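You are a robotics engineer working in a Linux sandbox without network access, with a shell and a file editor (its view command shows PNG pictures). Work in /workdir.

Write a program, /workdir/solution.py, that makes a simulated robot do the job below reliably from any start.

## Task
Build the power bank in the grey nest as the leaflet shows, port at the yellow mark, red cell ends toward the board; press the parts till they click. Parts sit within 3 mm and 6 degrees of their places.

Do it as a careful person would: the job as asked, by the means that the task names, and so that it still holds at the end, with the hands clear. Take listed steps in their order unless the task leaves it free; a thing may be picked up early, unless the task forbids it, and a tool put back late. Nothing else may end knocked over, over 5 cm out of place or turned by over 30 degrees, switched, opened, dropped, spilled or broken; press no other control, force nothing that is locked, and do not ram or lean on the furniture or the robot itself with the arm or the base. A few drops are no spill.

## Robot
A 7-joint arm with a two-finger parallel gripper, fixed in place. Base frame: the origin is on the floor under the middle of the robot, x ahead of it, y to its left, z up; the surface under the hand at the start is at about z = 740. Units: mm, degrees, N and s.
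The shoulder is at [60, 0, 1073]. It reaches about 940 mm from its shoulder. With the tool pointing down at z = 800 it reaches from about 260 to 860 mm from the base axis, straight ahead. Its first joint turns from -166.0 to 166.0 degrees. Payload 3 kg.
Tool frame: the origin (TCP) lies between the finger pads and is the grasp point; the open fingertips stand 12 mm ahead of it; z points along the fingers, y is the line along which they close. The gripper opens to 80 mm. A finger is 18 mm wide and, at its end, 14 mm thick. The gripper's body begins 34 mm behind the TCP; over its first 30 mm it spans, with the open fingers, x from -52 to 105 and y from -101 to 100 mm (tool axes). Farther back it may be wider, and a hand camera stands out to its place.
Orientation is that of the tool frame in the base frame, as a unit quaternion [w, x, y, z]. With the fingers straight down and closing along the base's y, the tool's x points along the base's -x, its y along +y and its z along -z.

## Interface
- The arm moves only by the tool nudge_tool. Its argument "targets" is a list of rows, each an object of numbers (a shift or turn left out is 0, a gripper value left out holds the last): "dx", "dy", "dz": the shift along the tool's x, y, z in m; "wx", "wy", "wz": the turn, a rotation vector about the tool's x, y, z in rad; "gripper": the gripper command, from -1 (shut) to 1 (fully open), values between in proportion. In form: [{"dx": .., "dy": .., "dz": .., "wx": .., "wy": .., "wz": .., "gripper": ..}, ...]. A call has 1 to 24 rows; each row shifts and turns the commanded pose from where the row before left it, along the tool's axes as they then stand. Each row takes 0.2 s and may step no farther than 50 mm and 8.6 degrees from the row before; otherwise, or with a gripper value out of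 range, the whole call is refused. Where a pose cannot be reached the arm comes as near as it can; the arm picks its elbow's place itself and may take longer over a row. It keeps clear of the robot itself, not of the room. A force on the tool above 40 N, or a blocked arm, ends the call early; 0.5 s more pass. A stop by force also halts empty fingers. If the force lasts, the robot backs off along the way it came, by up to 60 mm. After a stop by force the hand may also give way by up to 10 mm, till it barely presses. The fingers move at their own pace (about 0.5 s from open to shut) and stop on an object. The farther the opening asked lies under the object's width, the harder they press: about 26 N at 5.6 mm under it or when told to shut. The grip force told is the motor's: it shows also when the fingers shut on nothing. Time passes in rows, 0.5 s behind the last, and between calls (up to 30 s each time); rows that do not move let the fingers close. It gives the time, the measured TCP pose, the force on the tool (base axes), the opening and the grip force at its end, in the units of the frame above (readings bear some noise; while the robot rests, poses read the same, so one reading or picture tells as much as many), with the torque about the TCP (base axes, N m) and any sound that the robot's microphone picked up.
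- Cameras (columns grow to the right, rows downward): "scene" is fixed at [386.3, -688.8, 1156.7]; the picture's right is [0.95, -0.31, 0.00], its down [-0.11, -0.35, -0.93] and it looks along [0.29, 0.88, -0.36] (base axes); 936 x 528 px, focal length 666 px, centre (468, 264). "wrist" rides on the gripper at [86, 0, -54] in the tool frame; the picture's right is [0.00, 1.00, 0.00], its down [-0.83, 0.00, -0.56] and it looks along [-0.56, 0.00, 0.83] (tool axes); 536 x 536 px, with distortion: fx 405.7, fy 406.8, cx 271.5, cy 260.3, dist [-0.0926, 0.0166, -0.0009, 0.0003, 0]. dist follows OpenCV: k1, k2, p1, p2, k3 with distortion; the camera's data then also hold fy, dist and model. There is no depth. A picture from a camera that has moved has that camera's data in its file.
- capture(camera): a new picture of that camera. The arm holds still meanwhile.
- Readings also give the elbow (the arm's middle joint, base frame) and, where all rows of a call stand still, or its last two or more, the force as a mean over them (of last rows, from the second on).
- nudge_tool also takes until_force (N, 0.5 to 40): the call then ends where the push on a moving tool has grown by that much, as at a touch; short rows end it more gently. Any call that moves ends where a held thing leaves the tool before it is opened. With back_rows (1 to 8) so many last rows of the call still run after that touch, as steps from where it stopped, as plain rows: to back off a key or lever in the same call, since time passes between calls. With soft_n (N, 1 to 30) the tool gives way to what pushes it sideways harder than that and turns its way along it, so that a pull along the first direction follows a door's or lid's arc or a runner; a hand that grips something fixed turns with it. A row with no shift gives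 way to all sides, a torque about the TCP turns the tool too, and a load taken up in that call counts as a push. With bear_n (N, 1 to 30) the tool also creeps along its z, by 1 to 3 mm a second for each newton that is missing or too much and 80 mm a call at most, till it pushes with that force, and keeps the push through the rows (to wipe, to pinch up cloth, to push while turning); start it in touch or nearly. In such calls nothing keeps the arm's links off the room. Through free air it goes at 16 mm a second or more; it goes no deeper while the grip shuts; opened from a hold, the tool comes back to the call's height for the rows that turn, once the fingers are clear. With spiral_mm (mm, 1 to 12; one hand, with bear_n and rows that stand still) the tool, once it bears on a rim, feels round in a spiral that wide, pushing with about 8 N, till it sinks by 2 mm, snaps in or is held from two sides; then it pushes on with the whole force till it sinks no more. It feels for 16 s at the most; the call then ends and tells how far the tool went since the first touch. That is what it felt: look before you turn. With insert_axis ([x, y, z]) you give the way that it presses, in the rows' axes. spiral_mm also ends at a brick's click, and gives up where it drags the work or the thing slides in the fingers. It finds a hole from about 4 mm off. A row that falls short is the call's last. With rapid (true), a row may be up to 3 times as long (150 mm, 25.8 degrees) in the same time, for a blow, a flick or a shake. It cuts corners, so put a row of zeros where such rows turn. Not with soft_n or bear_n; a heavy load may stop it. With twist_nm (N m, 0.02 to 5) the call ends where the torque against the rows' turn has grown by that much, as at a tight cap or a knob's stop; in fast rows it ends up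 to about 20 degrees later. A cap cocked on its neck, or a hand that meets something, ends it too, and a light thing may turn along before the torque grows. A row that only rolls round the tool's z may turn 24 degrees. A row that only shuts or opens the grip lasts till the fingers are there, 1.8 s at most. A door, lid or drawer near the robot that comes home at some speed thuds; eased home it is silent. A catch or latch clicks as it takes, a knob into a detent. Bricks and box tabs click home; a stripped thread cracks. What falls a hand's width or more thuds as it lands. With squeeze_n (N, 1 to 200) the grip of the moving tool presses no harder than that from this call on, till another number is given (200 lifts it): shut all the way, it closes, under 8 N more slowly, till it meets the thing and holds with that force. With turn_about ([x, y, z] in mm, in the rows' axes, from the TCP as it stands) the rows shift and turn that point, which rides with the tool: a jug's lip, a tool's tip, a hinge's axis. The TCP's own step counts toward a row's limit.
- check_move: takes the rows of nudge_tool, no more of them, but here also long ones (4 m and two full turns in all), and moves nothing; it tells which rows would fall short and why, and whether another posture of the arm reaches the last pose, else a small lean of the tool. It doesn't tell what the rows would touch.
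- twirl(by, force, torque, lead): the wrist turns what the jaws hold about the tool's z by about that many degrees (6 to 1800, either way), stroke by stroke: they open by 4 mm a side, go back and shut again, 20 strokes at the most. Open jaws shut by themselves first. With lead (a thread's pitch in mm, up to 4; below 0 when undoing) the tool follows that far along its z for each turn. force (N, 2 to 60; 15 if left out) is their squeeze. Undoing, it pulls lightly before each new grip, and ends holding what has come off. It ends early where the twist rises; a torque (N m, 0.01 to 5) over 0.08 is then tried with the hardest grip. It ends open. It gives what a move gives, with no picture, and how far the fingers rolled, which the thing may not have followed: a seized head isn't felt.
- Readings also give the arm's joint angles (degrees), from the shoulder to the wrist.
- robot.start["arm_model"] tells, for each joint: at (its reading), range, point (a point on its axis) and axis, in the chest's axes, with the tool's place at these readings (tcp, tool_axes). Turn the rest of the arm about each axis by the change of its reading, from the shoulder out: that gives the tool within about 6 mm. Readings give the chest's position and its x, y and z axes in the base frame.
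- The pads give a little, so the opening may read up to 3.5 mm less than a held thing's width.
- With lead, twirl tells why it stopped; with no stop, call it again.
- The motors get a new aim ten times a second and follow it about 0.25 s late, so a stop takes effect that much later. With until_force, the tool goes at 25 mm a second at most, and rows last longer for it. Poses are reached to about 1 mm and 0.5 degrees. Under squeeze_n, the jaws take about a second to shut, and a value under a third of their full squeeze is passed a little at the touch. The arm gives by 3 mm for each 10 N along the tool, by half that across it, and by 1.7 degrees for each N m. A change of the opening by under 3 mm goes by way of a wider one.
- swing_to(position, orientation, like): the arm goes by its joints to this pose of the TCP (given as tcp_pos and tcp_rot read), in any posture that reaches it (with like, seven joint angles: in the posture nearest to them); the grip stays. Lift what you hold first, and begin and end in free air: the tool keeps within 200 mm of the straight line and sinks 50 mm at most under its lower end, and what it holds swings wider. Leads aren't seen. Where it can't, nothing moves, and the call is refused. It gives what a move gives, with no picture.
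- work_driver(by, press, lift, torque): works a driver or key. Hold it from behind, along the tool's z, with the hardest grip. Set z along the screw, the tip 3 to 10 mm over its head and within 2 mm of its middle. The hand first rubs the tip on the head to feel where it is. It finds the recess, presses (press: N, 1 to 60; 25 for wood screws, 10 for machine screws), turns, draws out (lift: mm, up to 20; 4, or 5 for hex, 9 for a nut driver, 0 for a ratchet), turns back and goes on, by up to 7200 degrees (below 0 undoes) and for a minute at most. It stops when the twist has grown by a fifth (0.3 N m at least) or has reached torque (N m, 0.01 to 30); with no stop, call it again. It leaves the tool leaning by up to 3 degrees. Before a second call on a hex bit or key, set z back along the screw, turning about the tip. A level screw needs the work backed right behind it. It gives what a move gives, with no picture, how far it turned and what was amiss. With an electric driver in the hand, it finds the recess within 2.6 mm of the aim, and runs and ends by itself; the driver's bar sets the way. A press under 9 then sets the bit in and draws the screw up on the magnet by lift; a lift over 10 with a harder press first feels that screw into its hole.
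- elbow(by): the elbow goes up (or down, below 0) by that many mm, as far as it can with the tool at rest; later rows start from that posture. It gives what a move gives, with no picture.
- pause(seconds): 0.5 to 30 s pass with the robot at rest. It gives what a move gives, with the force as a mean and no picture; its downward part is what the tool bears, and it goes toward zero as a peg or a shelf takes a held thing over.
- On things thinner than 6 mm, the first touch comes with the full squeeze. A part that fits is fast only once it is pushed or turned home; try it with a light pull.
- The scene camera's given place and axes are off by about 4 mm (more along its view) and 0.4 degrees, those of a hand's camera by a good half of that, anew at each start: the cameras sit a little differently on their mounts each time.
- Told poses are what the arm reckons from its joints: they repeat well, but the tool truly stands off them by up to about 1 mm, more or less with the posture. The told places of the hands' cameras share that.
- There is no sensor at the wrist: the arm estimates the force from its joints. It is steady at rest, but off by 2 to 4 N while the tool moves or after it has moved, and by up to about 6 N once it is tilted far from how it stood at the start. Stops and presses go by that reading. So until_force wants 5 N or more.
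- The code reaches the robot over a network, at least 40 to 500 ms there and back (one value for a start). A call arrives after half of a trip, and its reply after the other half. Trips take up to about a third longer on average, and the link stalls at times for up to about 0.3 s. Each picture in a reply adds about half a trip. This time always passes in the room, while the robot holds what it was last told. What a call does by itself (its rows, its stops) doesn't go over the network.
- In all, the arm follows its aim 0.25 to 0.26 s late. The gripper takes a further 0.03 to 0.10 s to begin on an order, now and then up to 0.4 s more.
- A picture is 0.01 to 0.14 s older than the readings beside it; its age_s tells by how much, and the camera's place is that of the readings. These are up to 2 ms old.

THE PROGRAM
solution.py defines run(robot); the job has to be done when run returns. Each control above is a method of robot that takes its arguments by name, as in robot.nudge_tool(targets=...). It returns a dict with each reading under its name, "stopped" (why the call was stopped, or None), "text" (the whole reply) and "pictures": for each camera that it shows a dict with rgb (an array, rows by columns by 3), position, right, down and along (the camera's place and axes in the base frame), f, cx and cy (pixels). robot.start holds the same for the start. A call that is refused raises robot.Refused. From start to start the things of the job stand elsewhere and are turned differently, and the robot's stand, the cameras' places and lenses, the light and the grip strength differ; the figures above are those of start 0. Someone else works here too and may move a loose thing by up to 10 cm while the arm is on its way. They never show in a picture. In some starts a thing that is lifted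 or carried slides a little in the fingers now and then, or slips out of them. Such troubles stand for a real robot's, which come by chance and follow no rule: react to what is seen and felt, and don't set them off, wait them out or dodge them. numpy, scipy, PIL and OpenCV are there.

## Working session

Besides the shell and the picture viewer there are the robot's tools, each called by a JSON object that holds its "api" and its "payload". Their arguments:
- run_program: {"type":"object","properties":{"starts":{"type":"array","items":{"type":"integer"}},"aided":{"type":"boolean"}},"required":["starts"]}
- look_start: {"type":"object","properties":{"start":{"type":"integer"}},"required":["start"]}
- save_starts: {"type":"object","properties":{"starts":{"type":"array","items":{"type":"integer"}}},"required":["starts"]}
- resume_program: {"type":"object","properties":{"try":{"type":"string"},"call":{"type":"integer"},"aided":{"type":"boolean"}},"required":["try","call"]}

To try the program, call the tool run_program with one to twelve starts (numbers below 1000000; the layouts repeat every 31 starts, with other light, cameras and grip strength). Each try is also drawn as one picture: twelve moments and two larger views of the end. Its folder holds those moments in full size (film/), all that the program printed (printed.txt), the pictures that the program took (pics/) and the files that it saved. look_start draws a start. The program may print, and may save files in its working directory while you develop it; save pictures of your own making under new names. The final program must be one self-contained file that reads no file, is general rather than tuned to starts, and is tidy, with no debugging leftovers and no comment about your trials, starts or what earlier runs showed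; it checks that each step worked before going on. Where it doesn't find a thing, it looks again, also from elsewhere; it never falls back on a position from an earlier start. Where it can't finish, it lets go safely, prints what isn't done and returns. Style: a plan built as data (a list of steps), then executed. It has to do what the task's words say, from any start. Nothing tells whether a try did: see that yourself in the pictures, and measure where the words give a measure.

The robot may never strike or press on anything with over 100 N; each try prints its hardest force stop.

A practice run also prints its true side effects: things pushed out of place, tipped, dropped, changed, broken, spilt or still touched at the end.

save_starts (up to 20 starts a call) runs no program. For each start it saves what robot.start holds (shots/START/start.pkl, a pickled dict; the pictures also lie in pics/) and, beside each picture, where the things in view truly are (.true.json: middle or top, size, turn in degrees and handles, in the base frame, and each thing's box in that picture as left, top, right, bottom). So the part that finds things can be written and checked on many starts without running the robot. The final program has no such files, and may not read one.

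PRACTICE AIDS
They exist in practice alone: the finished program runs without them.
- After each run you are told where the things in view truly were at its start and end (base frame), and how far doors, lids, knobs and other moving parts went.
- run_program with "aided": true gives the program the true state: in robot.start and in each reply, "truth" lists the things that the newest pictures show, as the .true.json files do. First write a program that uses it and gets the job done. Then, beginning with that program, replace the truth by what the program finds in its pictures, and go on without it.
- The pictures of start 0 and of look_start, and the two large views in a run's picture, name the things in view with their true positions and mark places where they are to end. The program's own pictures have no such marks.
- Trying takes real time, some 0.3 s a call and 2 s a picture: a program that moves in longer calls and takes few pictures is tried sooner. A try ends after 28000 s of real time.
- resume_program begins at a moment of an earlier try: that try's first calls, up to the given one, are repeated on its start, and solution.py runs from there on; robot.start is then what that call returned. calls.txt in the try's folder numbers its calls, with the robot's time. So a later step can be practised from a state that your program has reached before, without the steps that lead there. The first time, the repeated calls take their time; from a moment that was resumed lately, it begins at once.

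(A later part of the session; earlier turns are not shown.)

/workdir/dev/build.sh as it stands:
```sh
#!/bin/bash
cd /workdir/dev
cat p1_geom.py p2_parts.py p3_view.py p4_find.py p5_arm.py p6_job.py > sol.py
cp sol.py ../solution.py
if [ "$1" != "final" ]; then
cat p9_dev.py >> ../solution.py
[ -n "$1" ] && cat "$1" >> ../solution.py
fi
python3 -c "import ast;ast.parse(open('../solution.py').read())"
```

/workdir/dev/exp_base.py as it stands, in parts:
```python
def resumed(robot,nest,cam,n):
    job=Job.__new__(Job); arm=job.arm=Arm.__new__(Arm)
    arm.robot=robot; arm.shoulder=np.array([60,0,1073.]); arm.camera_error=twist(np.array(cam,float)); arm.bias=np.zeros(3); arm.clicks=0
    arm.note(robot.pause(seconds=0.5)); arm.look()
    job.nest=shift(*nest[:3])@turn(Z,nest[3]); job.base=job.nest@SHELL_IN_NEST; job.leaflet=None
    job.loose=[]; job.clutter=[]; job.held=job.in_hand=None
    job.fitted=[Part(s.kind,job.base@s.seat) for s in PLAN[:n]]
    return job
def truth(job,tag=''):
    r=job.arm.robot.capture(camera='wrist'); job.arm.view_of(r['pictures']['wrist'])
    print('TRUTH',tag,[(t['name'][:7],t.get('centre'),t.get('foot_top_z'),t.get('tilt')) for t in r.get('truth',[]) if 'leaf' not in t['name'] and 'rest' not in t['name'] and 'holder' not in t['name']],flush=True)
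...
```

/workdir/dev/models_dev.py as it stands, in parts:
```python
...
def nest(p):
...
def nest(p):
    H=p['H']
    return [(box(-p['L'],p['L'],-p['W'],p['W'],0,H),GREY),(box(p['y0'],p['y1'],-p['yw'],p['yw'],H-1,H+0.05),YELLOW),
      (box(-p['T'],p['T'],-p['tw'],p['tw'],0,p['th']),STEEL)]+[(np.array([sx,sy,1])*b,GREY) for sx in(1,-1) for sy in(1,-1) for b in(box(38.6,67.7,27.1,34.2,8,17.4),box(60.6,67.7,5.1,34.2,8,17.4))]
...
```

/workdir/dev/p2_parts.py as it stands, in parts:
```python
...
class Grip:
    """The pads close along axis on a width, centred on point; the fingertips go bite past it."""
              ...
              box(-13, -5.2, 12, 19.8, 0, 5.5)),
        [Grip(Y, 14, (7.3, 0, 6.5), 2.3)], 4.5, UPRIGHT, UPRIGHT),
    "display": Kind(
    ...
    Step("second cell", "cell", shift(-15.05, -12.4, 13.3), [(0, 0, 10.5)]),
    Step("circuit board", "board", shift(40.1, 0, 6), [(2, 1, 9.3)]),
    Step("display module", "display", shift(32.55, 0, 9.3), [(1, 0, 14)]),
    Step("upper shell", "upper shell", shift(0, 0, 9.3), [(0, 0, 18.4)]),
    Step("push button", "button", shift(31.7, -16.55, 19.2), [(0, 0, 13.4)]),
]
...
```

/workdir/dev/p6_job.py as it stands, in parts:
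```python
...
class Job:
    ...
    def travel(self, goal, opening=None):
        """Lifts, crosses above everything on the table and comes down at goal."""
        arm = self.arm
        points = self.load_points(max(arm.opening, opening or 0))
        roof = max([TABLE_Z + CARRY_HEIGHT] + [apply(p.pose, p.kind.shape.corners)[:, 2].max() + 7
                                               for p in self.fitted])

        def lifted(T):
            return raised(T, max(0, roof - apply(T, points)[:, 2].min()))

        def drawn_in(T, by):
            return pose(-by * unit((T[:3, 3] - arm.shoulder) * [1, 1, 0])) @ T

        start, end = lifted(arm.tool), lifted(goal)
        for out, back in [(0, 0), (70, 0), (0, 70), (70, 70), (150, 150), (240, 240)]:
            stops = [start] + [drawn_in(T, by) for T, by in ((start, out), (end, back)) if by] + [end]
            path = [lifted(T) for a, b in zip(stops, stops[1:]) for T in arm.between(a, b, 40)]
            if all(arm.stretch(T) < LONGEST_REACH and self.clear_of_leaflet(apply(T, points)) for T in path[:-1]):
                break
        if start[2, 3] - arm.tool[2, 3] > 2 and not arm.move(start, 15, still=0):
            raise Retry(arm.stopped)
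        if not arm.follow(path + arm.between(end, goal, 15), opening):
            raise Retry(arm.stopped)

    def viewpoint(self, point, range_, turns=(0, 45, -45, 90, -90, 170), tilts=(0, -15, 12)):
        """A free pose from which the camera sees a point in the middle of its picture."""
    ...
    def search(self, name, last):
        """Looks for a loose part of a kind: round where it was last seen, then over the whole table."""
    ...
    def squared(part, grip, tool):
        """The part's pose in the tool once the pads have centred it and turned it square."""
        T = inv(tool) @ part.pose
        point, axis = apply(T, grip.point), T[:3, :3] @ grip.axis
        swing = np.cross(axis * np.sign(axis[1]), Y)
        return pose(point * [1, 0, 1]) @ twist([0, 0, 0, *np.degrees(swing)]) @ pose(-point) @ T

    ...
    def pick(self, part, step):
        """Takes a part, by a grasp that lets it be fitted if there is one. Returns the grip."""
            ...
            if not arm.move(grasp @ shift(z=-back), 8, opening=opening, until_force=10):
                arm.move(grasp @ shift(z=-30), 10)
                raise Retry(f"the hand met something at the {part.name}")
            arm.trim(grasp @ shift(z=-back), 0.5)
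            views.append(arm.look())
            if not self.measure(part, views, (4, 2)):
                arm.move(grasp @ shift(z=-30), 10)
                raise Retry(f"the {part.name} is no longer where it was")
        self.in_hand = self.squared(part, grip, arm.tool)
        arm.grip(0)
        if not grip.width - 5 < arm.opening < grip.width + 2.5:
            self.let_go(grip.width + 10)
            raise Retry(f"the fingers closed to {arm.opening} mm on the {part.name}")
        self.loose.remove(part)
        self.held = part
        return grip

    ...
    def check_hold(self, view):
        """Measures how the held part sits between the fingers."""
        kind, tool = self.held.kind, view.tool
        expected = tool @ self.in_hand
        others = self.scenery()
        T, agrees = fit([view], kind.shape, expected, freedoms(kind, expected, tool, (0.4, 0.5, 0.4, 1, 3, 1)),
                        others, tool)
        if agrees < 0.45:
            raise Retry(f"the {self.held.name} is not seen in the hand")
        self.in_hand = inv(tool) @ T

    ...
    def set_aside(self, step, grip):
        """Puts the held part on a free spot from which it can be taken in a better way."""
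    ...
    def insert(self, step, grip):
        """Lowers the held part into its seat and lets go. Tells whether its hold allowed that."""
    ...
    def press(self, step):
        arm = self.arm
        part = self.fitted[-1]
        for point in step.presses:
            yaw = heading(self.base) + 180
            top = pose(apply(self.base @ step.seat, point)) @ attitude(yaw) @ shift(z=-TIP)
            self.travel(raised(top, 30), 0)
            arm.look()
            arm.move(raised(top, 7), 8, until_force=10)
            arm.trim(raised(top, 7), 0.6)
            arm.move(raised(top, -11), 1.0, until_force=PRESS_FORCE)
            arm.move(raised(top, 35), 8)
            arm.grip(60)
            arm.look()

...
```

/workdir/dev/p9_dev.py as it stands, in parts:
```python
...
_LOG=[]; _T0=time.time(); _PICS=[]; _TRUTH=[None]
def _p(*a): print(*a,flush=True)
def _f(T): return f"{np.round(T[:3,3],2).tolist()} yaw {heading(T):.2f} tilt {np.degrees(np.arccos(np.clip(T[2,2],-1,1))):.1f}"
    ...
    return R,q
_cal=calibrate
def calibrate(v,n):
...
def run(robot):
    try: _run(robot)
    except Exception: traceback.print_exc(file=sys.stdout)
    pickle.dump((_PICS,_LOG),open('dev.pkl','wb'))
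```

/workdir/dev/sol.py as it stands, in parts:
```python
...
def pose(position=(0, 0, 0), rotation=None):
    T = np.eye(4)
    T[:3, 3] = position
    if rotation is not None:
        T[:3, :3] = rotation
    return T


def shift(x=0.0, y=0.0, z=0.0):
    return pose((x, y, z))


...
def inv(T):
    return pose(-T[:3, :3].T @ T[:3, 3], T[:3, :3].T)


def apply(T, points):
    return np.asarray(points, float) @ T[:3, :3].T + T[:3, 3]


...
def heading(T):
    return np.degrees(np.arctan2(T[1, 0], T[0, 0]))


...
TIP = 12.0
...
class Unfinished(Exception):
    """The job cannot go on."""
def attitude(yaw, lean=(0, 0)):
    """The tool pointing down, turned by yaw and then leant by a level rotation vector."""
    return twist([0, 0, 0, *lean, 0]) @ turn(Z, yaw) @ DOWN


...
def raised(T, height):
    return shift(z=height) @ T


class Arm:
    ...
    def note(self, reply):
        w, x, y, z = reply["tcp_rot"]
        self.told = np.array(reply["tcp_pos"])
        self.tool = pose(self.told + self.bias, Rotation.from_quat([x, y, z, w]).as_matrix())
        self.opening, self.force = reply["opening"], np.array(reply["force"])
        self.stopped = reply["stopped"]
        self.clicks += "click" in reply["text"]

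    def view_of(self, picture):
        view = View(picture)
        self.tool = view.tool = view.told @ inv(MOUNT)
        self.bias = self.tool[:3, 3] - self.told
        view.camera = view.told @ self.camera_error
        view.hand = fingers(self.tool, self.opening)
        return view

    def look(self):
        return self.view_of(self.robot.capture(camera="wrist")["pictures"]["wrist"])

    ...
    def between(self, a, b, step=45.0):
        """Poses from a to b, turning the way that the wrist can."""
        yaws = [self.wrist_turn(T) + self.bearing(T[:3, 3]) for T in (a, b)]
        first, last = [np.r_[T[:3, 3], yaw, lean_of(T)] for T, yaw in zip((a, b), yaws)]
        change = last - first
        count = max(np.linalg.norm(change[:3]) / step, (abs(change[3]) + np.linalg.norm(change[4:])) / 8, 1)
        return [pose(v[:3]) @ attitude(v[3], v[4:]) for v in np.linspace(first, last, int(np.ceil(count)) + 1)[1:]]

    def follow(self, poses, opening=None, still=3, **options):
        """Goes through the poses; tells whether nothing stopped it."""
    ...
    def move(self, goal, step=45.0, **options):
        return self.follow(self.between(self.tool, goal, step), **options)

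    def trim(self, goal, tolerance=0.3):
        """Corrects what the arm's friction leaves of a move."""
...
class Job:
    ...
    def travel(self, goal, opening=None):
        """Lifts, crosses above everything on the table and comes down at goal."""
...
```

View /workdir/dev/a.png

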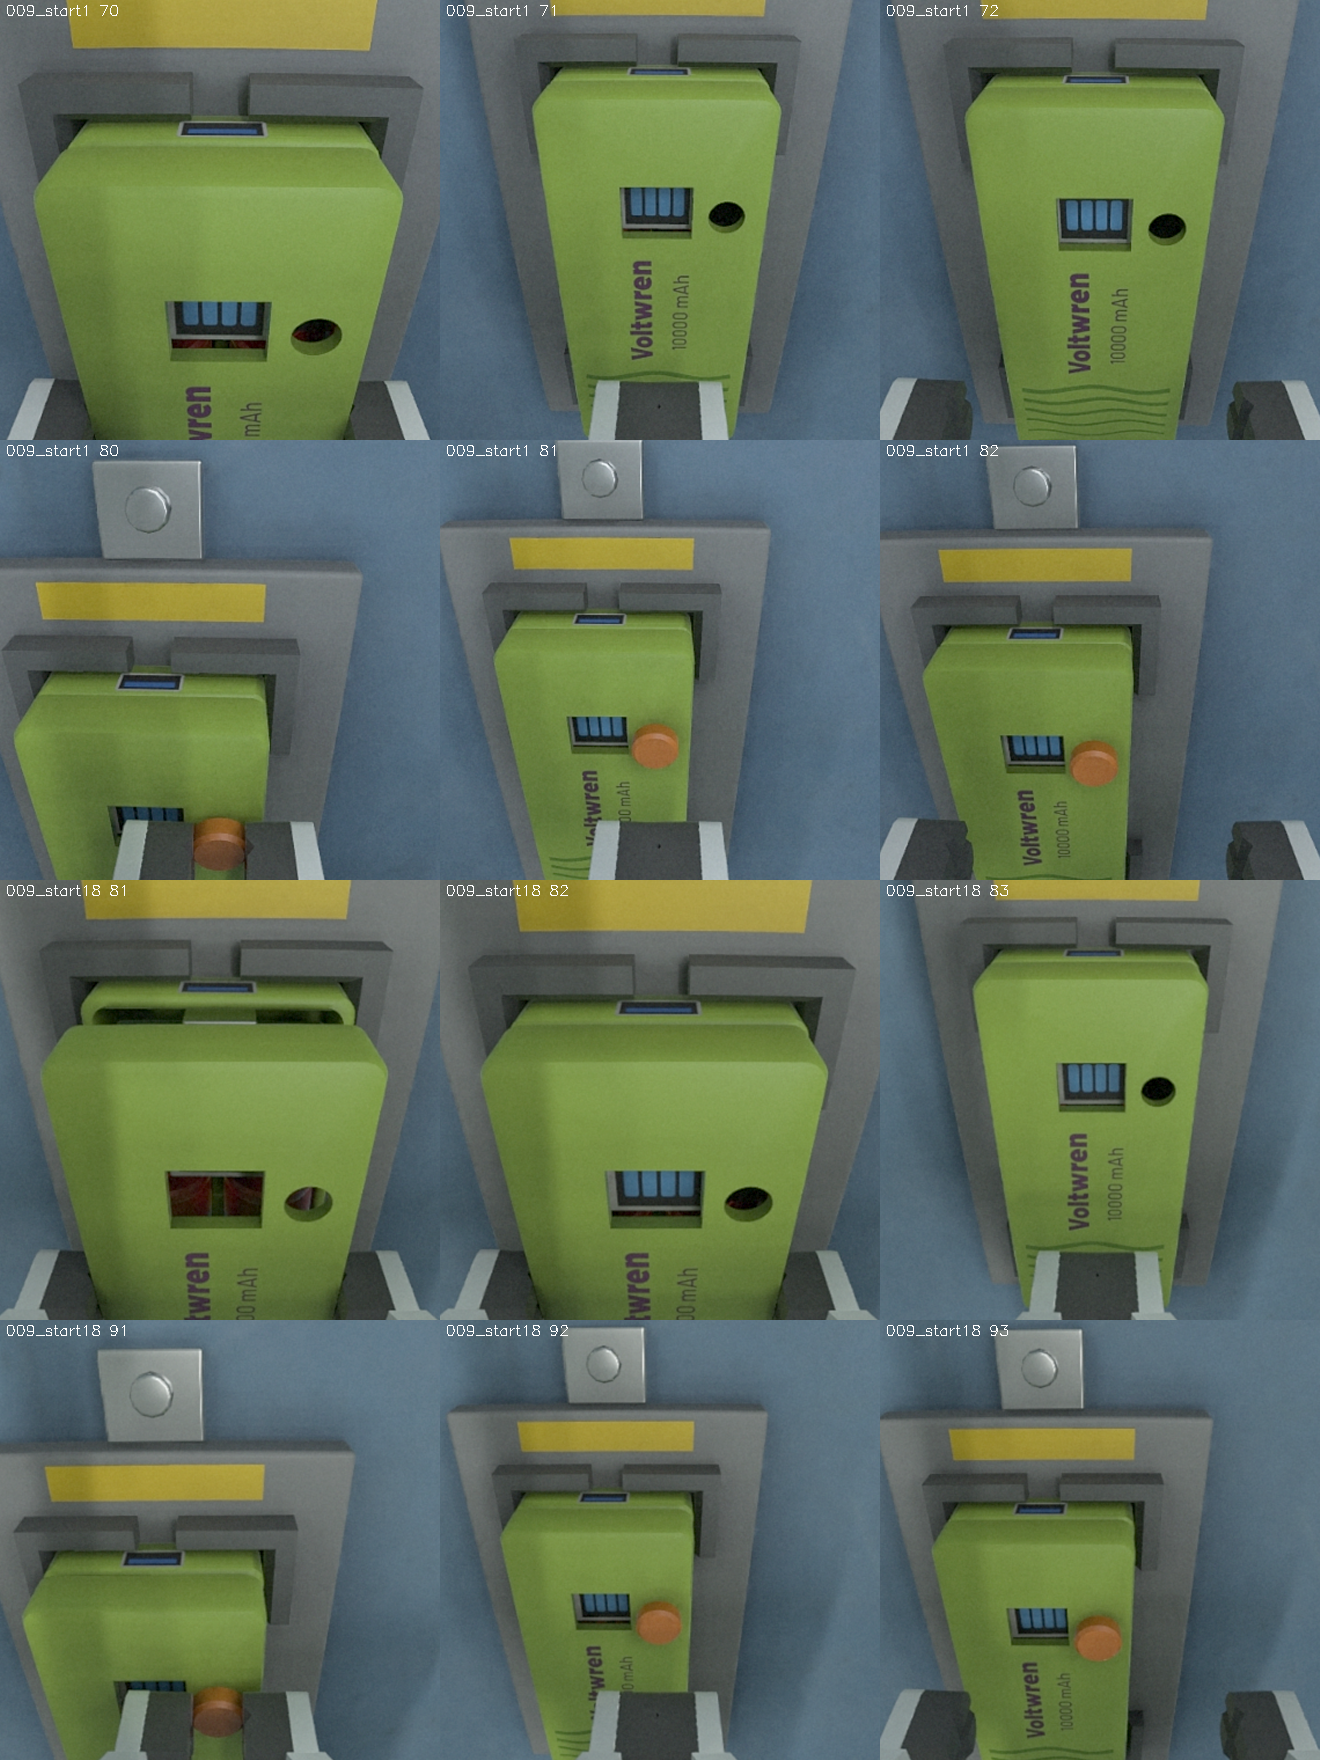

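```bash
cd /workdir/dev; grep -E " (50[5-9]|52[0-9]|53[0-2]|58[0-9]|59[0-9])\.[0-9] s" ../runs/009_start18/calls.txt | tr '\n' ';'; cat >> exp_base.py <<'E'
def curve(job,pt,yaw=180,step=0.7,n=22,start=5):
    arm=job.arm
    top=pose(apply(job.base,pt))@attitude(heading(job.base)+yaw)@shift(z=-TIP)
    job.travel(raised(top,start+6),0); arm.look(); arm.move(raised(top,start),8); arm.trim(raised(top,start),0.6)
    for i in range(n):
        arm.note(arm.robot.nudge_tool(targets=[{'dz':step/1000},{'dz':0},{'dz':0}]))
        print('CURVE',i,np.round(apply(inv(job.base)@arm.tool,(0,0,TIP)),2),arm.reply['mean force'],arm.reply.get('heard'),flush=True)
        if arm.force[2]>30: break
    arm.move(raised(top,25),8)
E
cat > exp1.py <<'E'
def run(robot):
    job=resumed(robot,[729.8,89.5,741.0,-90],[1.81,-0.99,-7.43,-0.09,-0.09,-0.13],6); arm=job.arm
    truth(job,'start')
    curve(job,(0,0,27.7))
    truth(job,'end')
E
cat exp_base.py exp1.py > x.py; ./build.sh x.py
```

```text
271 505.4 s nudge_tool;272 505.9 s capture;273 508.6 s nudge_tool;274 509.0 s capture;280 521.8 s nudge_tool;281 522.2 s capture;282 524.8 s nudge_tool;283 527.0 s nudge_tool;284 528.9 s nudge_tool;285 529.3 s capture;286 531.8 s nudge_tool;313 580.8 s nudge_tool;314 582.5 s nudge_tool;315 586.5 s nudge_tool;316 586.9 s capture;317 589.4 s nudge_tool;318 591.9 s nudge_tool;319 593.7 s nudge_tool;320 594.2 s capture;321 596.7 s nudge_tool;322 598.5 s nudge_tool;
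```

{"api": "resume_program", "payload": {"try": "009_start18", "call": 283, "aided": true}}

```text
start 18: the program ran to its end; ended at 569 s after 30 calls; force stops 0; side effects: none; picture: runs/012_start18/film.png
truly, at the start (base frame, mm): lower shell middle [590.0, 22.0, 749.0], turned -22.0 degrees; circuit board middle [674.0, -99.0, 746.0], turned 109.0 degrees; battery cell middle [642.0, 228.0, 750.0], turned 20.0 degrees; battery cell middle [839.0, 219.0, 750.0], turned 70.0 degrees; display module middle [795.0, -26.0, 747.0], turned -127.0 degrees; upper shell middle [486.0, -155.0, 749.0], turned -137.0 degrees; push button middle [761.0, -278.0, 747.0], turned 61.0 degrees
truly, at the end (base frame, mm): lower shell middle [731.0, 90.0, 759.0], turned -90.0 degrees; display module middle [730.0, 58.0, 766.0], turned -89.0 degrees; upper shell middle [731.0, 90.0, 769.0], turned -90.0 degrees; push button middle [761.0, -278.0, 747.0], turned 61.0 degrees; cell rest middle [805.0, 310.0, 743.0], turned -90.0 degrees; power bank leaflet middle [1015.0, -1.0, 873.0], turned -88.0 degrees; small parts holder middle [690.0, -210.0, 744.0], turned -90.0 degrees
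-0.12]
  PIC 1 dbias [ 0. -0. -0.]
TRUTH start [('lower s', [730.0, 90.0, 759.0], [750.0, 768.0], 0), ('circuit', [730.0, 50.0, 762.0], [756.0, 768.0], 0), ('battery', [743.0, 105.0, 763.0], [752.0, 775.0], 8), ('battery', [718.0, 105.0, 763.0], [752.0, 775.0], 7), ('display', [730.0, 58.0, 766.0], [759.0, 773.0], 0), ('upper s', [731.0, 90.0, 770.0], [761.0, 779.0], 0), ('push bu', [761.0, -278.0, 747.0], [740.0, 754.0], 0)]
  t531.4 travel n2 at [729.9, 89.1, 800.8] err [0.1, -0.4, -0.0, -0.4, -0.2, 0.2] F [0.0, 0.6, 1.7] op 0.0 gf 15.2  J [15.9, 43.5, -9.1, 96.6, 9.0, 40.4, -87.7]
  PIC 2 dbias [-0.26  0.83  0.16]
  t533.6 curve n1 at [729.5, 89.2, 795.0] err [-0.3, -0.3, 0.2, 0.2, 0.1, -0.3] F [0.7, 1.5, 2.8] op 0.0 gf 15.8 
CURVE 0 [ 0.11 -0.45 31.84] [0.76, 1.7, 2.47] None
CURVE 1 [ 0.21 -0.35 31.14] [0.92, 2.2, 2.48] None
CURVE 2 [ 0.21 -0.35 31.14] [1.08, 2.22, 2.68] None
CURVE 3 [ 0.21 -0.35 29.84] [0.41, 2.64, 2.92] None
CURVE 4 [ 0.21 -0.15 29.64] [0.63, 2.6, 4.67] None
CURVE 5 [ 0.21 -0.25 29.64] [0.86, 2.81, 5.0] None
CURVE 6 [ 0.21 -0.25 29.64] [-0.13, 2.66, 6.95] None
CURVE 7 [ 0.21 -0.05 29.54] [-1.47, 2.33, 8.96] None
CURVE 8 [ 0.21  0.05 29.54] [-1.38, 2.13, 9.06] None
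CURVE 9 [ 0.21  0.05 29.44] [-2.85, 1.94, 11.51] None
CURVE 10 [ 0.21  0.15 29.44] [-2.83, 1.94, 11.38] None
CURVE 11 [ 0.11  0.15 29.44] [-3.63, 1.73, 13.24] None
CURVE 12 [-0.07  0.27 29.54] [-4.74, 1.68, 15.38] None
CURVE 13 [-0.07  0.27 29.54] [-4.79, 1.5, 15.35] None
CURVE 14 [-0.09  0.18 29.54] [-3.02, 1.17, 16.42] None
CURVE 15 [-0.17  0.27 29.44] [-6.88, 1.1, 19.13] None
CURVE 16 [-0.17  0.27 29.44] [-6.69, 1.24, 18.85] None
  !! {'heard': 'snap'}
CURVE 17 [ 1.000e-02 -1.200e-01  2.844e+01] [-6.02, 0.97, 19.4] snap
CURVE 18 [ 0.03 -0.03 28.34] [-8.97, 1.3, 21.48] None
CURVE 19 [ 0.03 -0.03 28.34] [-10.07, 0.99, 23.43] None
CURVE 20 [-0.07 -0.03 28.34] [-10.07, 1.06, 23.41] None
CURVE 21 [-0.07 -0.03 28.34] [-11.19, 0.76, 25.29] None
  t568.4 curve n4 at [729.5, 89.4, 803.7] err [-0.3, -0.1, -11.1, 0.1, 0.2, 0.1] F [-1.6, 1.0, 2.5] op 0.0 gf 15.5 
  PIC 3 dbias [-0.01 -0.19 -0.21]
TRUTH end [('lower s', [731.0, 90.0, 759.0], [750.0, 768.0], 0), ('circuit', [730.0, 50.0, 762.0], [756.0, 768.0], 0), ('battery', [743.0, 105.0, 763.0], [752.0, 775.0], 8), ('battery', [718.0, 105.0, 763.0], [752.0, 775.0], 7), ('display', [730.0, 58.0, 766.0], [759.0, 773.0], 0), ('upper s', [731.0, 90.0, 769.0], [760.0, 778.0], 0), ('push bu', [761.0, -278.0, 747.0], [740.0, 754.0], 0)]
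```

```bash
cd /workdir; grep -E "CURVE|TRUTH" runs/012_start18/printed.txt | cut -c1-430
```

```text
TRUTH start [('lower s', [730.0, 90.0, 759.0], [750.0, 768.0], 0), ('circuit', [730.0, 50.0, 762.0], [756.0, 768.0], 0), ('battery', [743.0, 105.0, 763.0], [752.0, 775.0], 8), ('battery', [718.0, 105.0, 763.0], [752.0, 775.0], 7), ('display', [730.0, 58.0, 766.0], [759.0, 773.0], 0), ('upper s', [731.0, 90.0, 770.0], [761.0, 779.0], 0), ('push bu', [761.0, -278.0, 747.0], [740.0, 754.0], 0)]
CURVE 0 [ 0.11 -0.45 31.84] [0.76, 1.7, 2.47] None
CURVE 1 [ 0.21 -0.35 31.14] [0.92, 2.2, 2.48] None
CURVE 2 [ 0.21 -0.35 31.14] [1.08, 2.22, 2.68] None
CURVE 3 [ 0.21 -0.35 29.84] [0.41, 2.64, 2.92] None
CURVE 4 [ 0.21 -0.15 29.64] [0.63, 2.6, 4.67] None
CURVE 5 [ 0.21 -0.25 29.64] [0.86, 2.81, 5.0] None
CURVE 6 [ 0.21 -0.25 29.64] [-0.13, 2.66, 6.95] None
CURVE 7 [ 0.21 -0.05 29.54] [-1.47, 2.33, 8.96] None
CURVE 8 [ 0.21  0.05 29.54] [-1.38, 2.13, 9.06] None
CURVE 9 [ 0.21  0.05 29.44] [-2.85, 1.94, 11.51] None
CURVE 10 [ 0.21  0.15 29.44] [-2.83, 1.94, 11.38] None
CURVE 11 [ 0.11  0.15 29.44] [-3.63, 1.73, 13.24] None
CURVE 12 [-0.07  0.27 29.54] [-4.74, 1.68, 15.38] None
CURVE 13 [-0.07  0.27 29.54] [-4.79, 1.5, 15.35] None
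CURVE 14 [-0.09  0.18 29.54] [-3.02, 1.17, 16.42] None
CURVE 15 [-0.17  0.27 29.44] [-6.88, 1.1, 19.13] None
CURVE 16 [-0.17  0.27 29.44] [-6.69, 1.24, 18.85] None
CURVE 17 [ 1.000e-02 -1.200e-01  2.844e+01] [-6.02, 0.97, 19.4] snap
CURVE 18 [ 0.03 -0.03 28.34] [-8.97, 1.3, 21.48] None
CURVE 19 [ 0.03 -0.03 28.34] [-10.07, 0.99, 23.43] None
CURVE 20 [-0.07 -0.03 28.34] [-10.07, 1.06, 23.41] None
CURVE 21 [-0.07 -0.03 28.34] [-11.19, 0.76, 25.29] None
TRUTH end [('lower s', [731.0, 90.0, 759.0], [750.0, 768.0], 0), ('circuit', [730.0, 50.0, 762.0], [756.0, 768.0], 0), ('battery', [743.0, 105.0, 763.0], [752.0, 775.0], 8), ('battery', [718.0, 105.0, 763.0], [752.0, 775.0], 7), ('display', [730.0, 58.0, 766.0], [759.0, 773.0], 0), ('upper s', [731.0, 90.0, 769.0], [760.0, 778.0], 0), ('push bu', [761.0, -278.0, 747.0], [740.0, 754.0], 0)]
```

```bash
cd /workdir/dev; cat >> exp_base.py <<'E'
def pushtest(job,pt,step,depth=11,comp=0,yaw=180,**o):
    arm=job.arm
    top=pose(apply(job.base,pt))@attitude(heading(job.base)+yaw)@shift(z=-TIP)
    job.travel(raised(top,11),0); arm.look(); arm.move(raised(top,4),8); arm.trim(raised(top,4),0.6)
    if 'bear_n' in o: arm.follow([],still=15,**o)
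    else: arm.move(shift(-comp)@raised(top,-depth),step,**o)
    print('PUSH',np.round(apply(inv(job.base)@arm.tool,(0,0,TIP)),2),arm.force,arm.reply.get('heard'),flush=True)
    arm.move(raised(arm.tool,30),8)
E
cat > exp1.py <<'E'
def run(robot):
    job=resumed(robot,[729.8,89.5,741.0,-90],[1.81,-0.99,-7.43,-0.09,-0.09,-0.13],6); arm=job.arm
    pushtest(job,(0,0,27.7),1.0,until_force=30)
    truth(job,'end')
E
cat exp_base.py exp1.py > x.py; ./build.sh x.py
```

```text
(no output)
```

{"api": "resume_program", "payload": {"try": "009_start18", "call": 283, "aided": true}}

```text
start 18: the program ran to its end; ended at 541 s after 8 calls; force stops 0; side effects: none; picture: runs/013_start18/film.png
truly, at the start (base frame, mm): lower shell middle [590.0, 22.0, 749.0], turned -22.0 degrees; circuit board middle [674.0, -99.0, 746.0], turned 109.0 degrees; battery cell middle [642.0, 228.0, 750.0], turned 20.0 degrees; battery cell middle [839.0, 219.0, 750.0], turned 70.0 degrees; display module middle [795.0, -26.0, 747.0], turned -127.0 degrees; upper shell middle [486.0, -155.0, 749.0], turned -137.0 degrees; push button middle [761.0, -278.0, 747.0], turned 61.0 degrees
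truly, at the end (base frame, mm): lower shell middle [731.0, 90.0, 759.0], turned -90.0 degrees; circuit board middle [730.0, 50.0, 762.0], turned -90.0 degrees; display module middle [730.0, 58.0, 766.0], turned -89.0 degrees; upper shell middle [731.0, 90.0, 769.0], turned -90.0 degrees; push button middle [761.0, -278.0, 747.0], turned 61.0 degrees; cell rest middle [805.0, 310.0, 743.0], turned -90.0 degrees; power bank leaflet middle [1015.0, -1.0, 873.0], turned -88.0 degrees; small parts holder middle [690.0, -210.0, 744.0], turned -90.0 degrees
  PIC 0 dbias [-0.07 -1.19 -0.12]
  t530.9 travel n2 at [729.9, 89.2, 800.9] err [0.1, -0.3, 0.1, -0.4, -0.2, 0.2] F [0.4, 1.7, 1.5] op 0.0 gf 15.2  J [15.9, 43.5, -9.1, 96.6, 9.0, 40.4, -87.7]
  PIC 1 dbias [-0.25  0.72  0.06]
  t533.1 pushtest n1 at [729.7, 89.7, 794.1] err [-0.1, 0.2, 0.3, 0.2, 0.1, -0.3] F [1.1, 0.4, 1.8] op 0.0 gf 15.8 
  !! {'heard': 'snap', 'stopped in row 18': "the force on the tool changed by as much as was asked; the commanded pose now lies on the row's line, as far along as the tool got"}
  t537.6 pushtest n16 at [730.6, 89.5, 790.4] err [0.8, 0.0, 11.6, -0.2, -0.1, -0.0] F [-3.1, 1.5, 7.1] op 0.0 gf 15.6 {'until_force': 30}
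PUSH [1.000e-02 7.900e-01 2.834e+01] [-3.1  1.5  7.1] snap
  t539.9 pushtest n4 at [730.4, 90.0, 819.6] err [-0.2, 0.5, -0.8, 0.1, -0.1, 0.0] F [-1.1, 1.4, 2.0] op 0.0 gf 15.5 
  PIC 2 dbias [ 0.46 -0.24 -0.05]
TRUTH end [('lower s', [731.0, 90.0, 759.0], [750.0, 768.0], 0), ('circuit', [730.0, 50.0, 762.0], [756.0, 768.0], 0), ('display', [730.0, 58.0, 766.0], [759.0, 773.0], 0), ('upper s', [731.0, 90.0, 769.0], [760.0, 778.0], 0), ('push bu', [761.0, -278.0, 747.0], [740.0, 754.0], 0)]
```

```bash
cd /workdir/dev; sed -i 's/1.0,until_force=30/0.4,until_force=30/' exp1.py; cat exp_base.py exp1.py > x.py; ./build.sh x.py
```

```text
(no output)
```

{"api": "resume_program", "payload": {"try": "009_start18", "call": 283, "aided": true}}

```text
start 18: the program ran to its end; ended at 546 s after 9 calls; force stops 0; side effects: none; picture: runs/014_start18/film.png
truly, at the start (base frame, mm): lower shell middle [590.0, 22.0, 749.0], turned -22.0 degrees; circuit board middle [674.0, -99.0, 746.0], turned 109.0 degrees; battery cell middle [642.0, 228.0, 750.0], turned 20.0 degrees; battery cell middle [839.0, 219.0, 750.0], turned 70.0 degrees; display module middle [795.0, -26.0, 747.0], turned -127.0 degrees; upper shell middle [486.0, -155.0, 749.0], turned -137.0 degrees; push button middle [761.0, -278.0, 747.0], turned 61.0 degrees
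truly, at the end (base frame, mm): lower shell middle [731.0, 90.0, 759.0], turned -90.0 degrees; display module middle [730.0, 58.0, 766.0], turned -89.0 degrees; upper shell middle [731.0, 90.0, 769.0], turned -90.0 degrees; push button middle [761.0, -278.0, 747.0], turned 61.0 degrees; cell rest middle [805.0, 310.0, 743.0], turned -90.0 degrees; power bank leaflet middle [1015.0, -1.0, 873.0], turned -88.0 degrees; small parts holder middle [690.0, -210.0, 744.0], turned -90.0 degrees
  PIC 0 dbias [-0.07 -1.19 -0.12]
  t530.8 travel n2 at [729.9, 89.2, 800.9] err [0.1, -0.3, 0.1, -0.4, -0.2, 0.2] F [0.5, 1.8, 1.5] op 0.0 gf 15.2  J [15.9, 43.5, -9.1, 96.6, 9.0, 40.4, -87.7]
  PIC 1 dbias [-0.26  0.72  0.06]
  t533.1 pushtest n1 at [729.7, 89.7, 794.1] err [-0.1, 0.2, 0.3, 0.2, 0.1, -0.3] F [1.1, 0.4, 1.8] op 0.0 gf 15.8 
  !! {'heard': 'snap'}
  t543.2 pushtest n39 at [729.9, 89.8, 790.5] err [0.1, 0.3, 11.7, -0.2, -0.2, -0.0] F [-12.3, 0.9, 26.1] op 0.0 gf 15.5 {'until_force': 30}
PUSH [-0.29  0.12 28.44] [-12.3   0.9  26.1] snap
  t545.5 pushtest n4 at [729.3, 89.5, 808.4] err [-0.6, -0.3, -12.1, -0.1, 0.2, -0.0] F [-0.9, -0.6, 1.6] op 0.0 gf 15.5 
  PIC 2 dbias [ 0.28 -0.13 -0.09]
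TRUTH end [('lower s', [731.0, 90.0, 759.0], [750.0, 768.0], 0), ('display', [730.0, 58.0, 766.0], [759.0, 773.0], 0), ('upper s', [731.0, 90.0, 769.0], [760.0, 778.0], 0), ('push bu', [761.0, -278.0, 747.0], [740.0, 754.0], 0)]
```

```bash
cd /workdir/dev; sed -i 's/0.4,until_force=30/1.0,comp=3.5,until_force=30/' exp1.py; cat exp_base.py exp1.py > x.py; ./build.sh x.py
```

```text
(no output)
```

{"api": "resume_program", "payload": {"try": "009_start18", "call": 283, "aided": true}}

```text
start 18: the program ran to its end; ended at 541 s after 8 calls; force stops 0; side effects: none; picture: runs/015_start18/film.png
truly, at the start (base frame, mm): lower shell middle [590.0, 22.0, 749.0], turned -22.0 degrees; circuit board middle [674.0, -99.0, 746.0], turned 109.0 degrees; battery cell middle [642.0, 228.0, 750.0], turned 20.0 degrees; battery cell middle [839.0, 219.0, 750.0], turned 70.0 degrees; display module middle [795.0, -26.0, 747.0], turned -127.0 degrees; upper shell middle [486.0, -155.0, 749.0], turned -137.0 degrees; push button middle [761.0, -278.0, 747.0], turned 61.0 degrees
truly, at the end (base frame, mm): lower shell middle [729.0, 89.0, 759.0], turned -90.0 degrees; battery cell middle [742.0, 105.0, 763.0], turned -90.0 degrees; battery cell middle [717.0, 105.0, 763.0], turned -89.0 degrees; display module middle [729.0, 57.0, 766.0], turned -89.0 degrees; upper shell middle [730.0, 90.0, 770.0], turned -90.0 degrees; push button middle [761.0, -278.0, 747.0], turned 61.0 degrees; cell rest middle [805.0, 310.0, 743.0], turned -90.0 degrees; power bank leaflet middle [1015.0, -1.0, 873.0], turned -88.0 degrees; small parts holder middle [690.0, -210.0, 744.0], turned -90.0 degrees
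  PIC 0 dbias [-0.07 -1.19 -0.12]
  t530.8 travel n2 at [729.9, 89.2, 800.9] err [0.1, -0.3, 0.1, -0.4, -0.2, 0.2] F [0.5, 1.8, 1.5] op 0.0 gf 15.2  J [15.9, 43.5, -9.1, 96.6, 9.0, 40.4, -87.7]
  PIC 1 dbias [-0.26  0.72  0.06]
  t533.1 pushtest n1 at [729.7, 89.7, 794.1] err [-0.1, 0.2, 0.3, 0.2, 0.1, -0.3] F [1.1, 0.4, 1.8] op 0.0 gf 15.8 
  !! {'heard': 'snap'}
  t537.8 pushtest n16 at [729.1, 89.4, 791.3] err [2.8, -0.1, 12.5, 0.0, -0.6, -0.2] F [-4.3, -0.2, 26.5] op 0.0 gf 15.6 {'until_force': 30}
PUSH [ 0.06 -0.59 29.24] [-4.3 -0.2 26.5] snap
  t540.0 pushtest n4 at [726.3, 89.2, 807.6] err [-2.8, -0.2, -13.7, 0.0, 0.5, 0.0] F [-0.8, 0.3, 2.8] op 0.0 gf 15.3 
  PIC 2 dbias [ 0.1  -0.24 -0.04]
TRUTH end [('lower s', [729.0, 89.0, 759.0], [750.0, 768.0], 0), ('battery', [742.0, 105.0, 763.0], [752.0, 775.0], 8), ('battery', [717.0, 105.0, 763.0], [752.0, 775.0], 7), ('display', [729.0, 57.0, 766.0], [759.0, 773.0], 0), ('upper s', [730.0, 90.0, 770.0], [761.0, 779.0], 0), ('push bu', [761.0, -278.0, 747.0], [740.0, 754.0], 0)]
```

```bash
cd /workdir/dev; python3 - <<'E'
s=open('p9_dev.py').read()
s=s.replace("def _p(*a): print(*a,flush=True)","_F=open('log.txt','w')\ndef _p(*a): print(*a,file=_F,flush=True)\n_print=print\ndef print(*a,**k):\n    if 'file' in k: return _print(*a,**k)\n    _p('>>',*a); _print(' '.join(map(str,a))[:110])")
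s=s.replace("_cal=calibrate","""def _tr(r): return [(t['name'][:7],t.get('centre'),t.get('yaw'),t.get('tilt')) for t in r.get('truth',[]) if 'leaf' not in t['name']]
def _look(self):
    r=self.robot.capture(camera='wrist'); self.truth=r.get('truth',[]); v=self.view_of(r['pictures']['wrist']); _TRUTH.append((v.n,self.truth))
    if r.get('heard'): _p('  !! capture heard',r['heard'])
    return v
Arm.look=_look
_cal=calibrate""")
s=s.replace("pickle.dump((_PICS,_LOG),open('dev.pkl','wb'))","pickle.dump((_PICS,_LOG),open('dev.pkl','wb')); pickle.dump(_TRUTH[1:],open('truth.pkl','wb'))")
open('p9_dev.py','w').write(s)
s=open('p2_parts.py').read()
s=s.replace("[Grip(Y, 14, (7.3, 0, 6.5), 2.3)], 4.5,","[Grip(Y, 14, (7.2, 0, 6.5), 2.0)], 5.0,")
s=s.replace("shift(0, 0, 9.3), [(0, 0, 18.4)]","shift(0, 0, 9.9), [(0, 0, 18.4)]").replace("shift(31.7, -16.55, 19.2)","shift(31.7, -16.55, 19.7)").replace("[(2, 1, 9.3)]","[(6, 0, 9.1)]")
open('p2_parts.py','w').write(s)
s=open('p6_job.py').read()
s=s.replace("arm.between(a, b, 40)]","arm.between(a, b, 20 if self.held else 40)]")
s=s.replace("arm.move(raised(top, -11), 1.0,","arm.move(raised(top, -10), 0.45,")
s=s.replace("""        expected = tool @ self.in_hand
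""","""        expected = tool @ self.as_picked
""").replace("self.in_hand = self.squared(part, grip, arm.tool)","self.in_hand = self.as_picked = self.squared(part, grip, arm.tool)")
open('p6_job.py','w').write(s)
E
cat > x.py <<'E'

NAMES={'lower shell':'lower shell','cell':'battery cell','board':'circuit board','display':'display module','upper shell':'upper shell','button':'push button'}
def carry_out(self, step):
    last=None; arm=self.arm
    for _ in range(6):
        part=self.search(step.kind,last); last=part.centre
        try:
            grip=self.pick(part,step)
            arm.move(raised(arm.tool,20),6)
            self.check_hold(arm.look())
            if grip.fitting and self.insert(step,grip):
                self.press(step); _p('DONE',step.label); return
            self.set_aside(step,grip)
        except Retry as reason:
            _p('RETRY',step.label,reason)
            if self.held and arm.opening<3:
                self.held=None; stop=arm.tool[:3,3].copy()
                self.travel(self.viewpoint(np.r_[(last[:2]+stop[:2])/2,740],330),80); arm.look()
                c=[t for t in arm.truth if t['name']==NAMES[step.kind] and not any(np.linalg.norm(p.centre-t['centre'])<5 for p in self.fitted+self.loose)]
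                print('DROP',step.kind,'from',last[:2].round(),'stop',stop[:2].round(),[(t['centre'],t['tilt']) for t in c]); _p('NEST',self.nest[:2,3])
                if c:
                    p=np.array(c[0]['centre']); last=p
                    if c[0]['tilt']>5 and step.kind!='cell' or np.abs(apply(inv(self.nest),p)[:2]/[90,55]).max()<1:
                        for a in (0,90,-90):
                            t=self.viewpoint(p,170,(a,))
                            if t is not None: self.travel(t); arm.look()
                        if step.kind in('display','button'): return
            elif self.held: raise Unfinished(reason)
            if part in self.loose: self.loose.remove(part)
    raise Unfinished('gave up')
Job.carry_out=carry_out
E
./build.sh x.py
```

```text
(no output)
```

{"api": "run_program", "payload": {"starts": [0,2,4,6,7,9,12,16], "aided": true}}

```text
start 0: the program ran to its end; ended at 534 s after 259 calls; force stops 0; side effects: none; picture: runs/016_start0/film.png
truly, at the start (base frame, mm): lower shell middle [603.0, 339.0, 749.0], turned -137.0 degrees; circuit board middle [605.0, -47.0, 746.0], turned -137.0 degrees; battery cell middle [840.0, 288.0, 750.0], turned -11.0 degrees; battery cell middle [711.0, 444.0, 750.0], turned -80.0 degrees; display module middle [587.0, 126.0, 747.0], turned -2.0 degrees; upper shell middle [781.0, -25.0, 749.0], turned 136.0 degrees; push button middle [664.0, -243.0, 747.0], turned 67.0 degrees; small parts holder middle [640.0, -160.0, 744.0], turned -90.0 degrees
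truly, at the end (base frame, mm): lower shell middle [680.0, 139.0, 759.0], turned -90.0 degrees; display module middle [680.0, 107.0, 766.0], turned 90.0 degrees; upper shell middle [680.0, 139.0, 769.0], turned -90.0 degrees; push button middle [664.0, 108.0, 777.0], turned 137.0 degrees; cell rest middle [755.0, 360.0, 743.0], turned -90.0 degrees; small parts holder middle [640.0, -160.0, 744.0], turned -90.0 degrees; power bank leaflet middle [980.0, 38.0, 873.0], turned -90.0 degrees

start 2: the program ran to its end; ended at 154 s after 84 calls; force stops 0; side effects: none; picture: runs/016_start2/film.png
truly, at the start (base frame, mm): lower shell middle [542.0, 151.0, 749.0], turned 167.0 degrees; circuit board middle [575.0, -55.0, 746.0], turned -39.0 degrees; battery cell middle [711.0, 224.0, 752.0], turned -132.0 degrees; battery cell middle [823.0, 371.0, 750.0], turned 165.0 degrees; display module middle [765.0, -7.0, 747.0], turned -143.0 degrees; upper shell middle [700.0, -138.0, 749.0], turned -168.0 degrees; push button middle [532.0, -187.0, 747.0], turned 28.0 degrees; small parts holder middle [640.0, -260.0, 744.0], turned -90.0 degrees
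truly, at the end (base frame, mm): lower shell middle [679.0, 40.0, 759.0], turned -90.0 degrees; circuit board middle [575.0, -55.0, 746.0], turned -39.0 degrees; battery cell middle [692.0, 55.0, 763.0], turned -90.0 degrees; battery cell middle [823.0, 371.0, 750.0], turned 165.0 degrees; display module middle [765.0, -7.0, 747.0], turned -143.0 degrees; upper shell middle [700.0, -138.0, 749.0], turned -168.0 degrees; push button middle [532.0, -187.0, 747.0], turned 28.0 degrees; cell rest middle [745.0, 272.0, 743.0], turned -117.0 degrees; power bank leaflet middle [942.0, 105.0, 873.0], turned -86.0 degrees; small parts holder middle [640.0, -260.0, 744.0], turned -90.0 degrees
Stopped: the cell cannot be reached. Not done: second cell, circuit board, display module, upper shell, push b

start 4: the program ran to its end; ended at 159 s after 82 calls; force stops 0; side effects: none; picture: runs/016_start4/film.png
truly, at the start (base frame, mm): lower shell middle [659.0, 407.0, 749.0], turned -92.0 degrees; circuit board middle [559.0, -76.0, 746.0], turned 170.0 degrees; battery cell middle [767.0, 378.0, 754.0], turned -61.0 degrees; battery cell middle [863.0, 283.0, 750.0], turned -130.0 degrees; display module middle [557.0, 164.0, 747.0], turned -86.0 degrees; upper shell middle [514.0, 55.0, 749.0], turned -110.0 degrees; push button middle [653.0, 72.0, 747.0], turned -73.0 degrees; small parts holder middle [690.0, -110.0, 744.0], turned -90.0 degrees
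truly, at the end (base frame, mm): lower shell middle [729.0, 190.0, 759.0], turned -90.0 degrees; circuit board middle [559.0, -76.0, 746.0], turned 170.0 degrees; battery cell middle [742.0, 205.0, 763.0], turned -90.0 degrees; battery cell middle [863.0, 283.0, 750.0], turned -130.0 degrees; display module middle [557.0, 164.0, 747.0], turned -86.0 degrees; upper shell middle [514.0, 55.0, 749.0], turned -110.0 degrees; push button middle [653.0, 72.0, 747.0], turned -73.0 degrees; cell rest middle [786.0, 390.0, 743.0], turned -61.0 degrees; power bank leaflet middle [1021.0, 178.0, 873.0], turned -93.0 degrees; small parts holder middle [690.0, -110.0, 744.0], turned -90.0 degrees
Stopped: the cell cannot be reached. Not done: second cell, circuit board, display module, upper shell, push b

start 6: the program ran to its end; ended at 118 s after 59 calls; force stops 0; side effects: none; picture: runs/016_start6/film.png
truly, at the start (base frame, mm): lower shell middle [460.0, 191.0, 749.0], turned 145.0 degrees; circuit board middle [722.0, -71.0, 746.0], turned 157.0 degrees; battery cell middle [636.0, 419.0, 750.0], turned -41.0 degrees; battery cell middle [853.0, 240.0, 750.0], turned -123.0 degrees; display module middle [569.0, 23.0, 747.0], turned -58.0 degrees; upper shell middle [778.0, 74.0, 749.0], turned 72.0 degrees; push button middle [563.0, -32.0, 747.0], turned 0.0 degrees; small parts holder middle [640.0, -160.0, 744.0], turned -90.0 degrees
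truly, at the end (base frame, mm): lower shell middle [680.0, 140.0, 759.0], turned -90.0 degrees; circuit board middle [722.0, -71.0, 746.0], turned 157.0 degrees; battery cell middle [636.0, 419.0, 750.0], turned -41.0 degrees; battery cell middle [853.0, 240.0, 750.0], turned -123.0 degrees; display module middle [569.0, 23.0, 747.0], turned -58.0 degrees; upper shell middle [778.0, 74.0, 749.0], turned 72.0 degrees; push button middle [563.0, -32.0, 747.0], turned 0.0 degrees; cell rest middle [736.0, 293.0, 743.0], turned -73.0 degrees; power bank leaflet middle [978.0, 116.0, 873.0], turned -89.0 degrees; small parts holder middle [640.0, -160.0, 744.0], turned -90.0 degrees
Stopped: the cell cannot be reached. Not done: first cell, second cell, circuit board, display module, upper s

start 7: the program ran to its end; ended at 165 s after 93 calls; force stops 0; side effects: none; picture: runs/016_start7/film.png
truly, at the start (base frame, mm): lower shell middle [577.0, 343.0, 749.0], turned 67.0 degrees; circuit board middle [545.0, 214.0, 746.0], turned -160.0 degrees; battery cell middle [723.0, 327.0, 750.0], turned -165.0 degrees; battery cell middle [807.0, 472.0, 751.0], turned 114.0 degrees; display module middle [620.0, 25.0, 747.0], turned 171.0 degrees; upper shell middle [754.0, -151.0, 749.0], turned 173.0 degrees; push button middle [731.0, -7.0, 747.0], turned 171.0 degrees; small parts holder middle [640.0, -110.0, 744.0], turned -90.0 degrees
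truly, at the end (base frame, mm): lower shell middle [679.0, 189.0, 759.0], turned -90.0 degrees; circuit board middle [545.0, 214.0, 746.0], turned -160.0 degrees; battery cell middle [692.0, 205.0, 763.0], turned -90.0 degrees; battery cell middle [807.0, 472.0, 751.0], turned 114.0 degrees; display module middle [620.0, 25.0, 747.0], turned 171.0 degrees; upper shell middle [754.0, -151.0, 749.0], turned 173.0 degrees; push button middle [731.0, -7.0, 747.0], turned 171.0 degrees; power bank leaflet middle [953.0, 201.0, 873.0], turned -92.0 degrees; cell rest middle [661.0, 468.0, 743.0], turned -74.0 degrees; small parts holder middle [640.0, -110.0, 744.0], turned -90.0 degrees
Stopped: the cell cannot be reached. Not done: second cell, circuit board, display module, upper shell, push b

start 9: the program ran to its end; ended at 471 s after 263 calls; force stops 0; side effects: none; picture: runs/016_start9/film.png
truly, at the start (base frame, mm): lower shell middle [494.0, -136.0, 749.0], turned 108.0 degrees; circuit board middle [592.0, -279.0, 746.0], turned 5.0 degrees; battery cell middle [815.0, 165.0, 750.0], turned 175.0 degrees; battery cell middle [752.0, 13.0, 754.0], turned -78.0 degrees; display module middle [594.0, -366.0, 747.0], turned -66.0 degrees; upper shell middle [769.0, -278.0, 749.0], turned -125.0 degrees; push button middle [865.0, -346.0, 747.0], turned -171.0 degrees
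truly, at the end (base frame, mm): lower shell middle [680.0, -161.0, 759.0], turned -90.0 degrees; battery cell middle [667.0, -145.0, 763.0], turned -90.0 degrees; battery cell middle [692.0, -145.0, 763.0], turned -90.0 degrees; display module middle [680.0, -193.0, 766.0], turned 90.0 degrees; upper shell middle [680.0, -161.0, 770.0], turned -90.0 degrees; push button middle [663.0, -192.0, 778.0], turned 167.0 degrees; cell rest middle [729.0, 8.0, 743.0], turned -78.0 degrees; small parts holder middle [640.0, -460.0, 744.0], turned -90.0 degrees; power bank leaflet middle [953.0, -88.0, 873.0], turned -87.0 degrees

start 12: the program ran to its end; ended at 93 s after 48 calls; force stops 0; side effects: none; picture: runs/016_start12/film.png
truly, at the start (base frame, mm): lower shell middle [482.0, 184.0, 749.0], turned -47.0 degrees; circuit board middle [557.0, 75.0, 746.0], turned -53.0 degrees; battery cell middle [764.0, 204.0, 750.0], turned -27.0 degrees; battery cell middle [713.0, 507.0, 750.0], turned -124.0 degrees; display module middle [650.0, 4.0, 747.0], turned -152.0 degrees; upper shell middle [566.0, -52.0, 749.0], turned 80.0 degrees; push button middle [827.0, -74.0, 747.0], turned -4.0 degrees; cell rest middle [790.0, 271.0, 743.0], turned -65.0 degrees; small parts holder middle [640.0, -160.0, 744.0], turned -90.0 degrees
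truly, at the end (base frame, mm): lower shell middle [680.0, 140.0, 759.0], turned -90.0 degrees; circuit board middle [557.0, 75.0, 746.0], turned -53.0 degrees; battery cell middle [764.0, 204.0, 750.0], turned -27.0 degrees; battery cell middle [713.0, 507.0, 750.0], turned -124.0 degrees; display module middle [650.0, 4.0, 747.0], turned -152.0 degrees; upper shell middle [566.0, -52.0, 749.0], turned 80.0 degrees; cell rest middle [790.0, 271.0, 743.0], turned -65.0 degrees; power bank leaflet middle [982.0, 90.0, 873.0], turned -92.0 degrees; small parts holder middle [640.0, -160.0, 744.0], turned -90.0 degrees
Stopped: the cell cannot be reached. Not done: first cell, second cell, circuit board, display module, upper s

start 16: the program ran to its end; ended at 461 s after 264 calls; force stops 0; side effects: none; picture: runs/016_start16/film.png
truly, at the start (base frame, mm): lower shell middle [545.0, 207.0, 749.0], turned -100.0 degrees; circuit board middle [571.0, 62.0, 746.0], turned -163.0 degrees; battery cell middle [676.0, 393.0, 754.0], turned -122.0 degrees; battery cell middle [714.0, 369.0, 754.0], turned -122.0 degrees; display module middle [528.0, -195.0, 747.0], turned -134.0 degrees; upper shell middle [780.0, -81.0, 749.0], turned -127.0 degrees; push button middle [615.0, 184.0, 747.0], turned 112.0 degrees; small parts holder middle [640.0, -160.0, 744.0], turned -90.0 degrees
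truly, at the end (base frame, mm): lower shell middle [680.0, 140.0, 759.0], turned -90.0 degrees; battery cell middle [692.0, 155.0, 763.0], turned -89.0 degrees; battery cell middle [668.0, 155.0, 763.0], turned -89.0 degrees; display module middle [680.0, 107.0, 766.0], turned -89.0 degrees; upper shell middle [680.0, 140.0, 769.0], turned -90.0 degrees; push button middle [664.0, 108.0, 776.0], turned -158.0 degrees; small parts holder middle [640.0, -160.0, 744.0], turned -90.0 degrees; cell rest middle [695.0, 381.0, 743.0], turned -122.0 degrees; power bank leaflet middle [975.0, 114.0, 873.0], turned -88.0 degrees
DROP cell from [714. 368.] stop [714. 367.] [([702.0, 359.0, 757.0], 22)]
```

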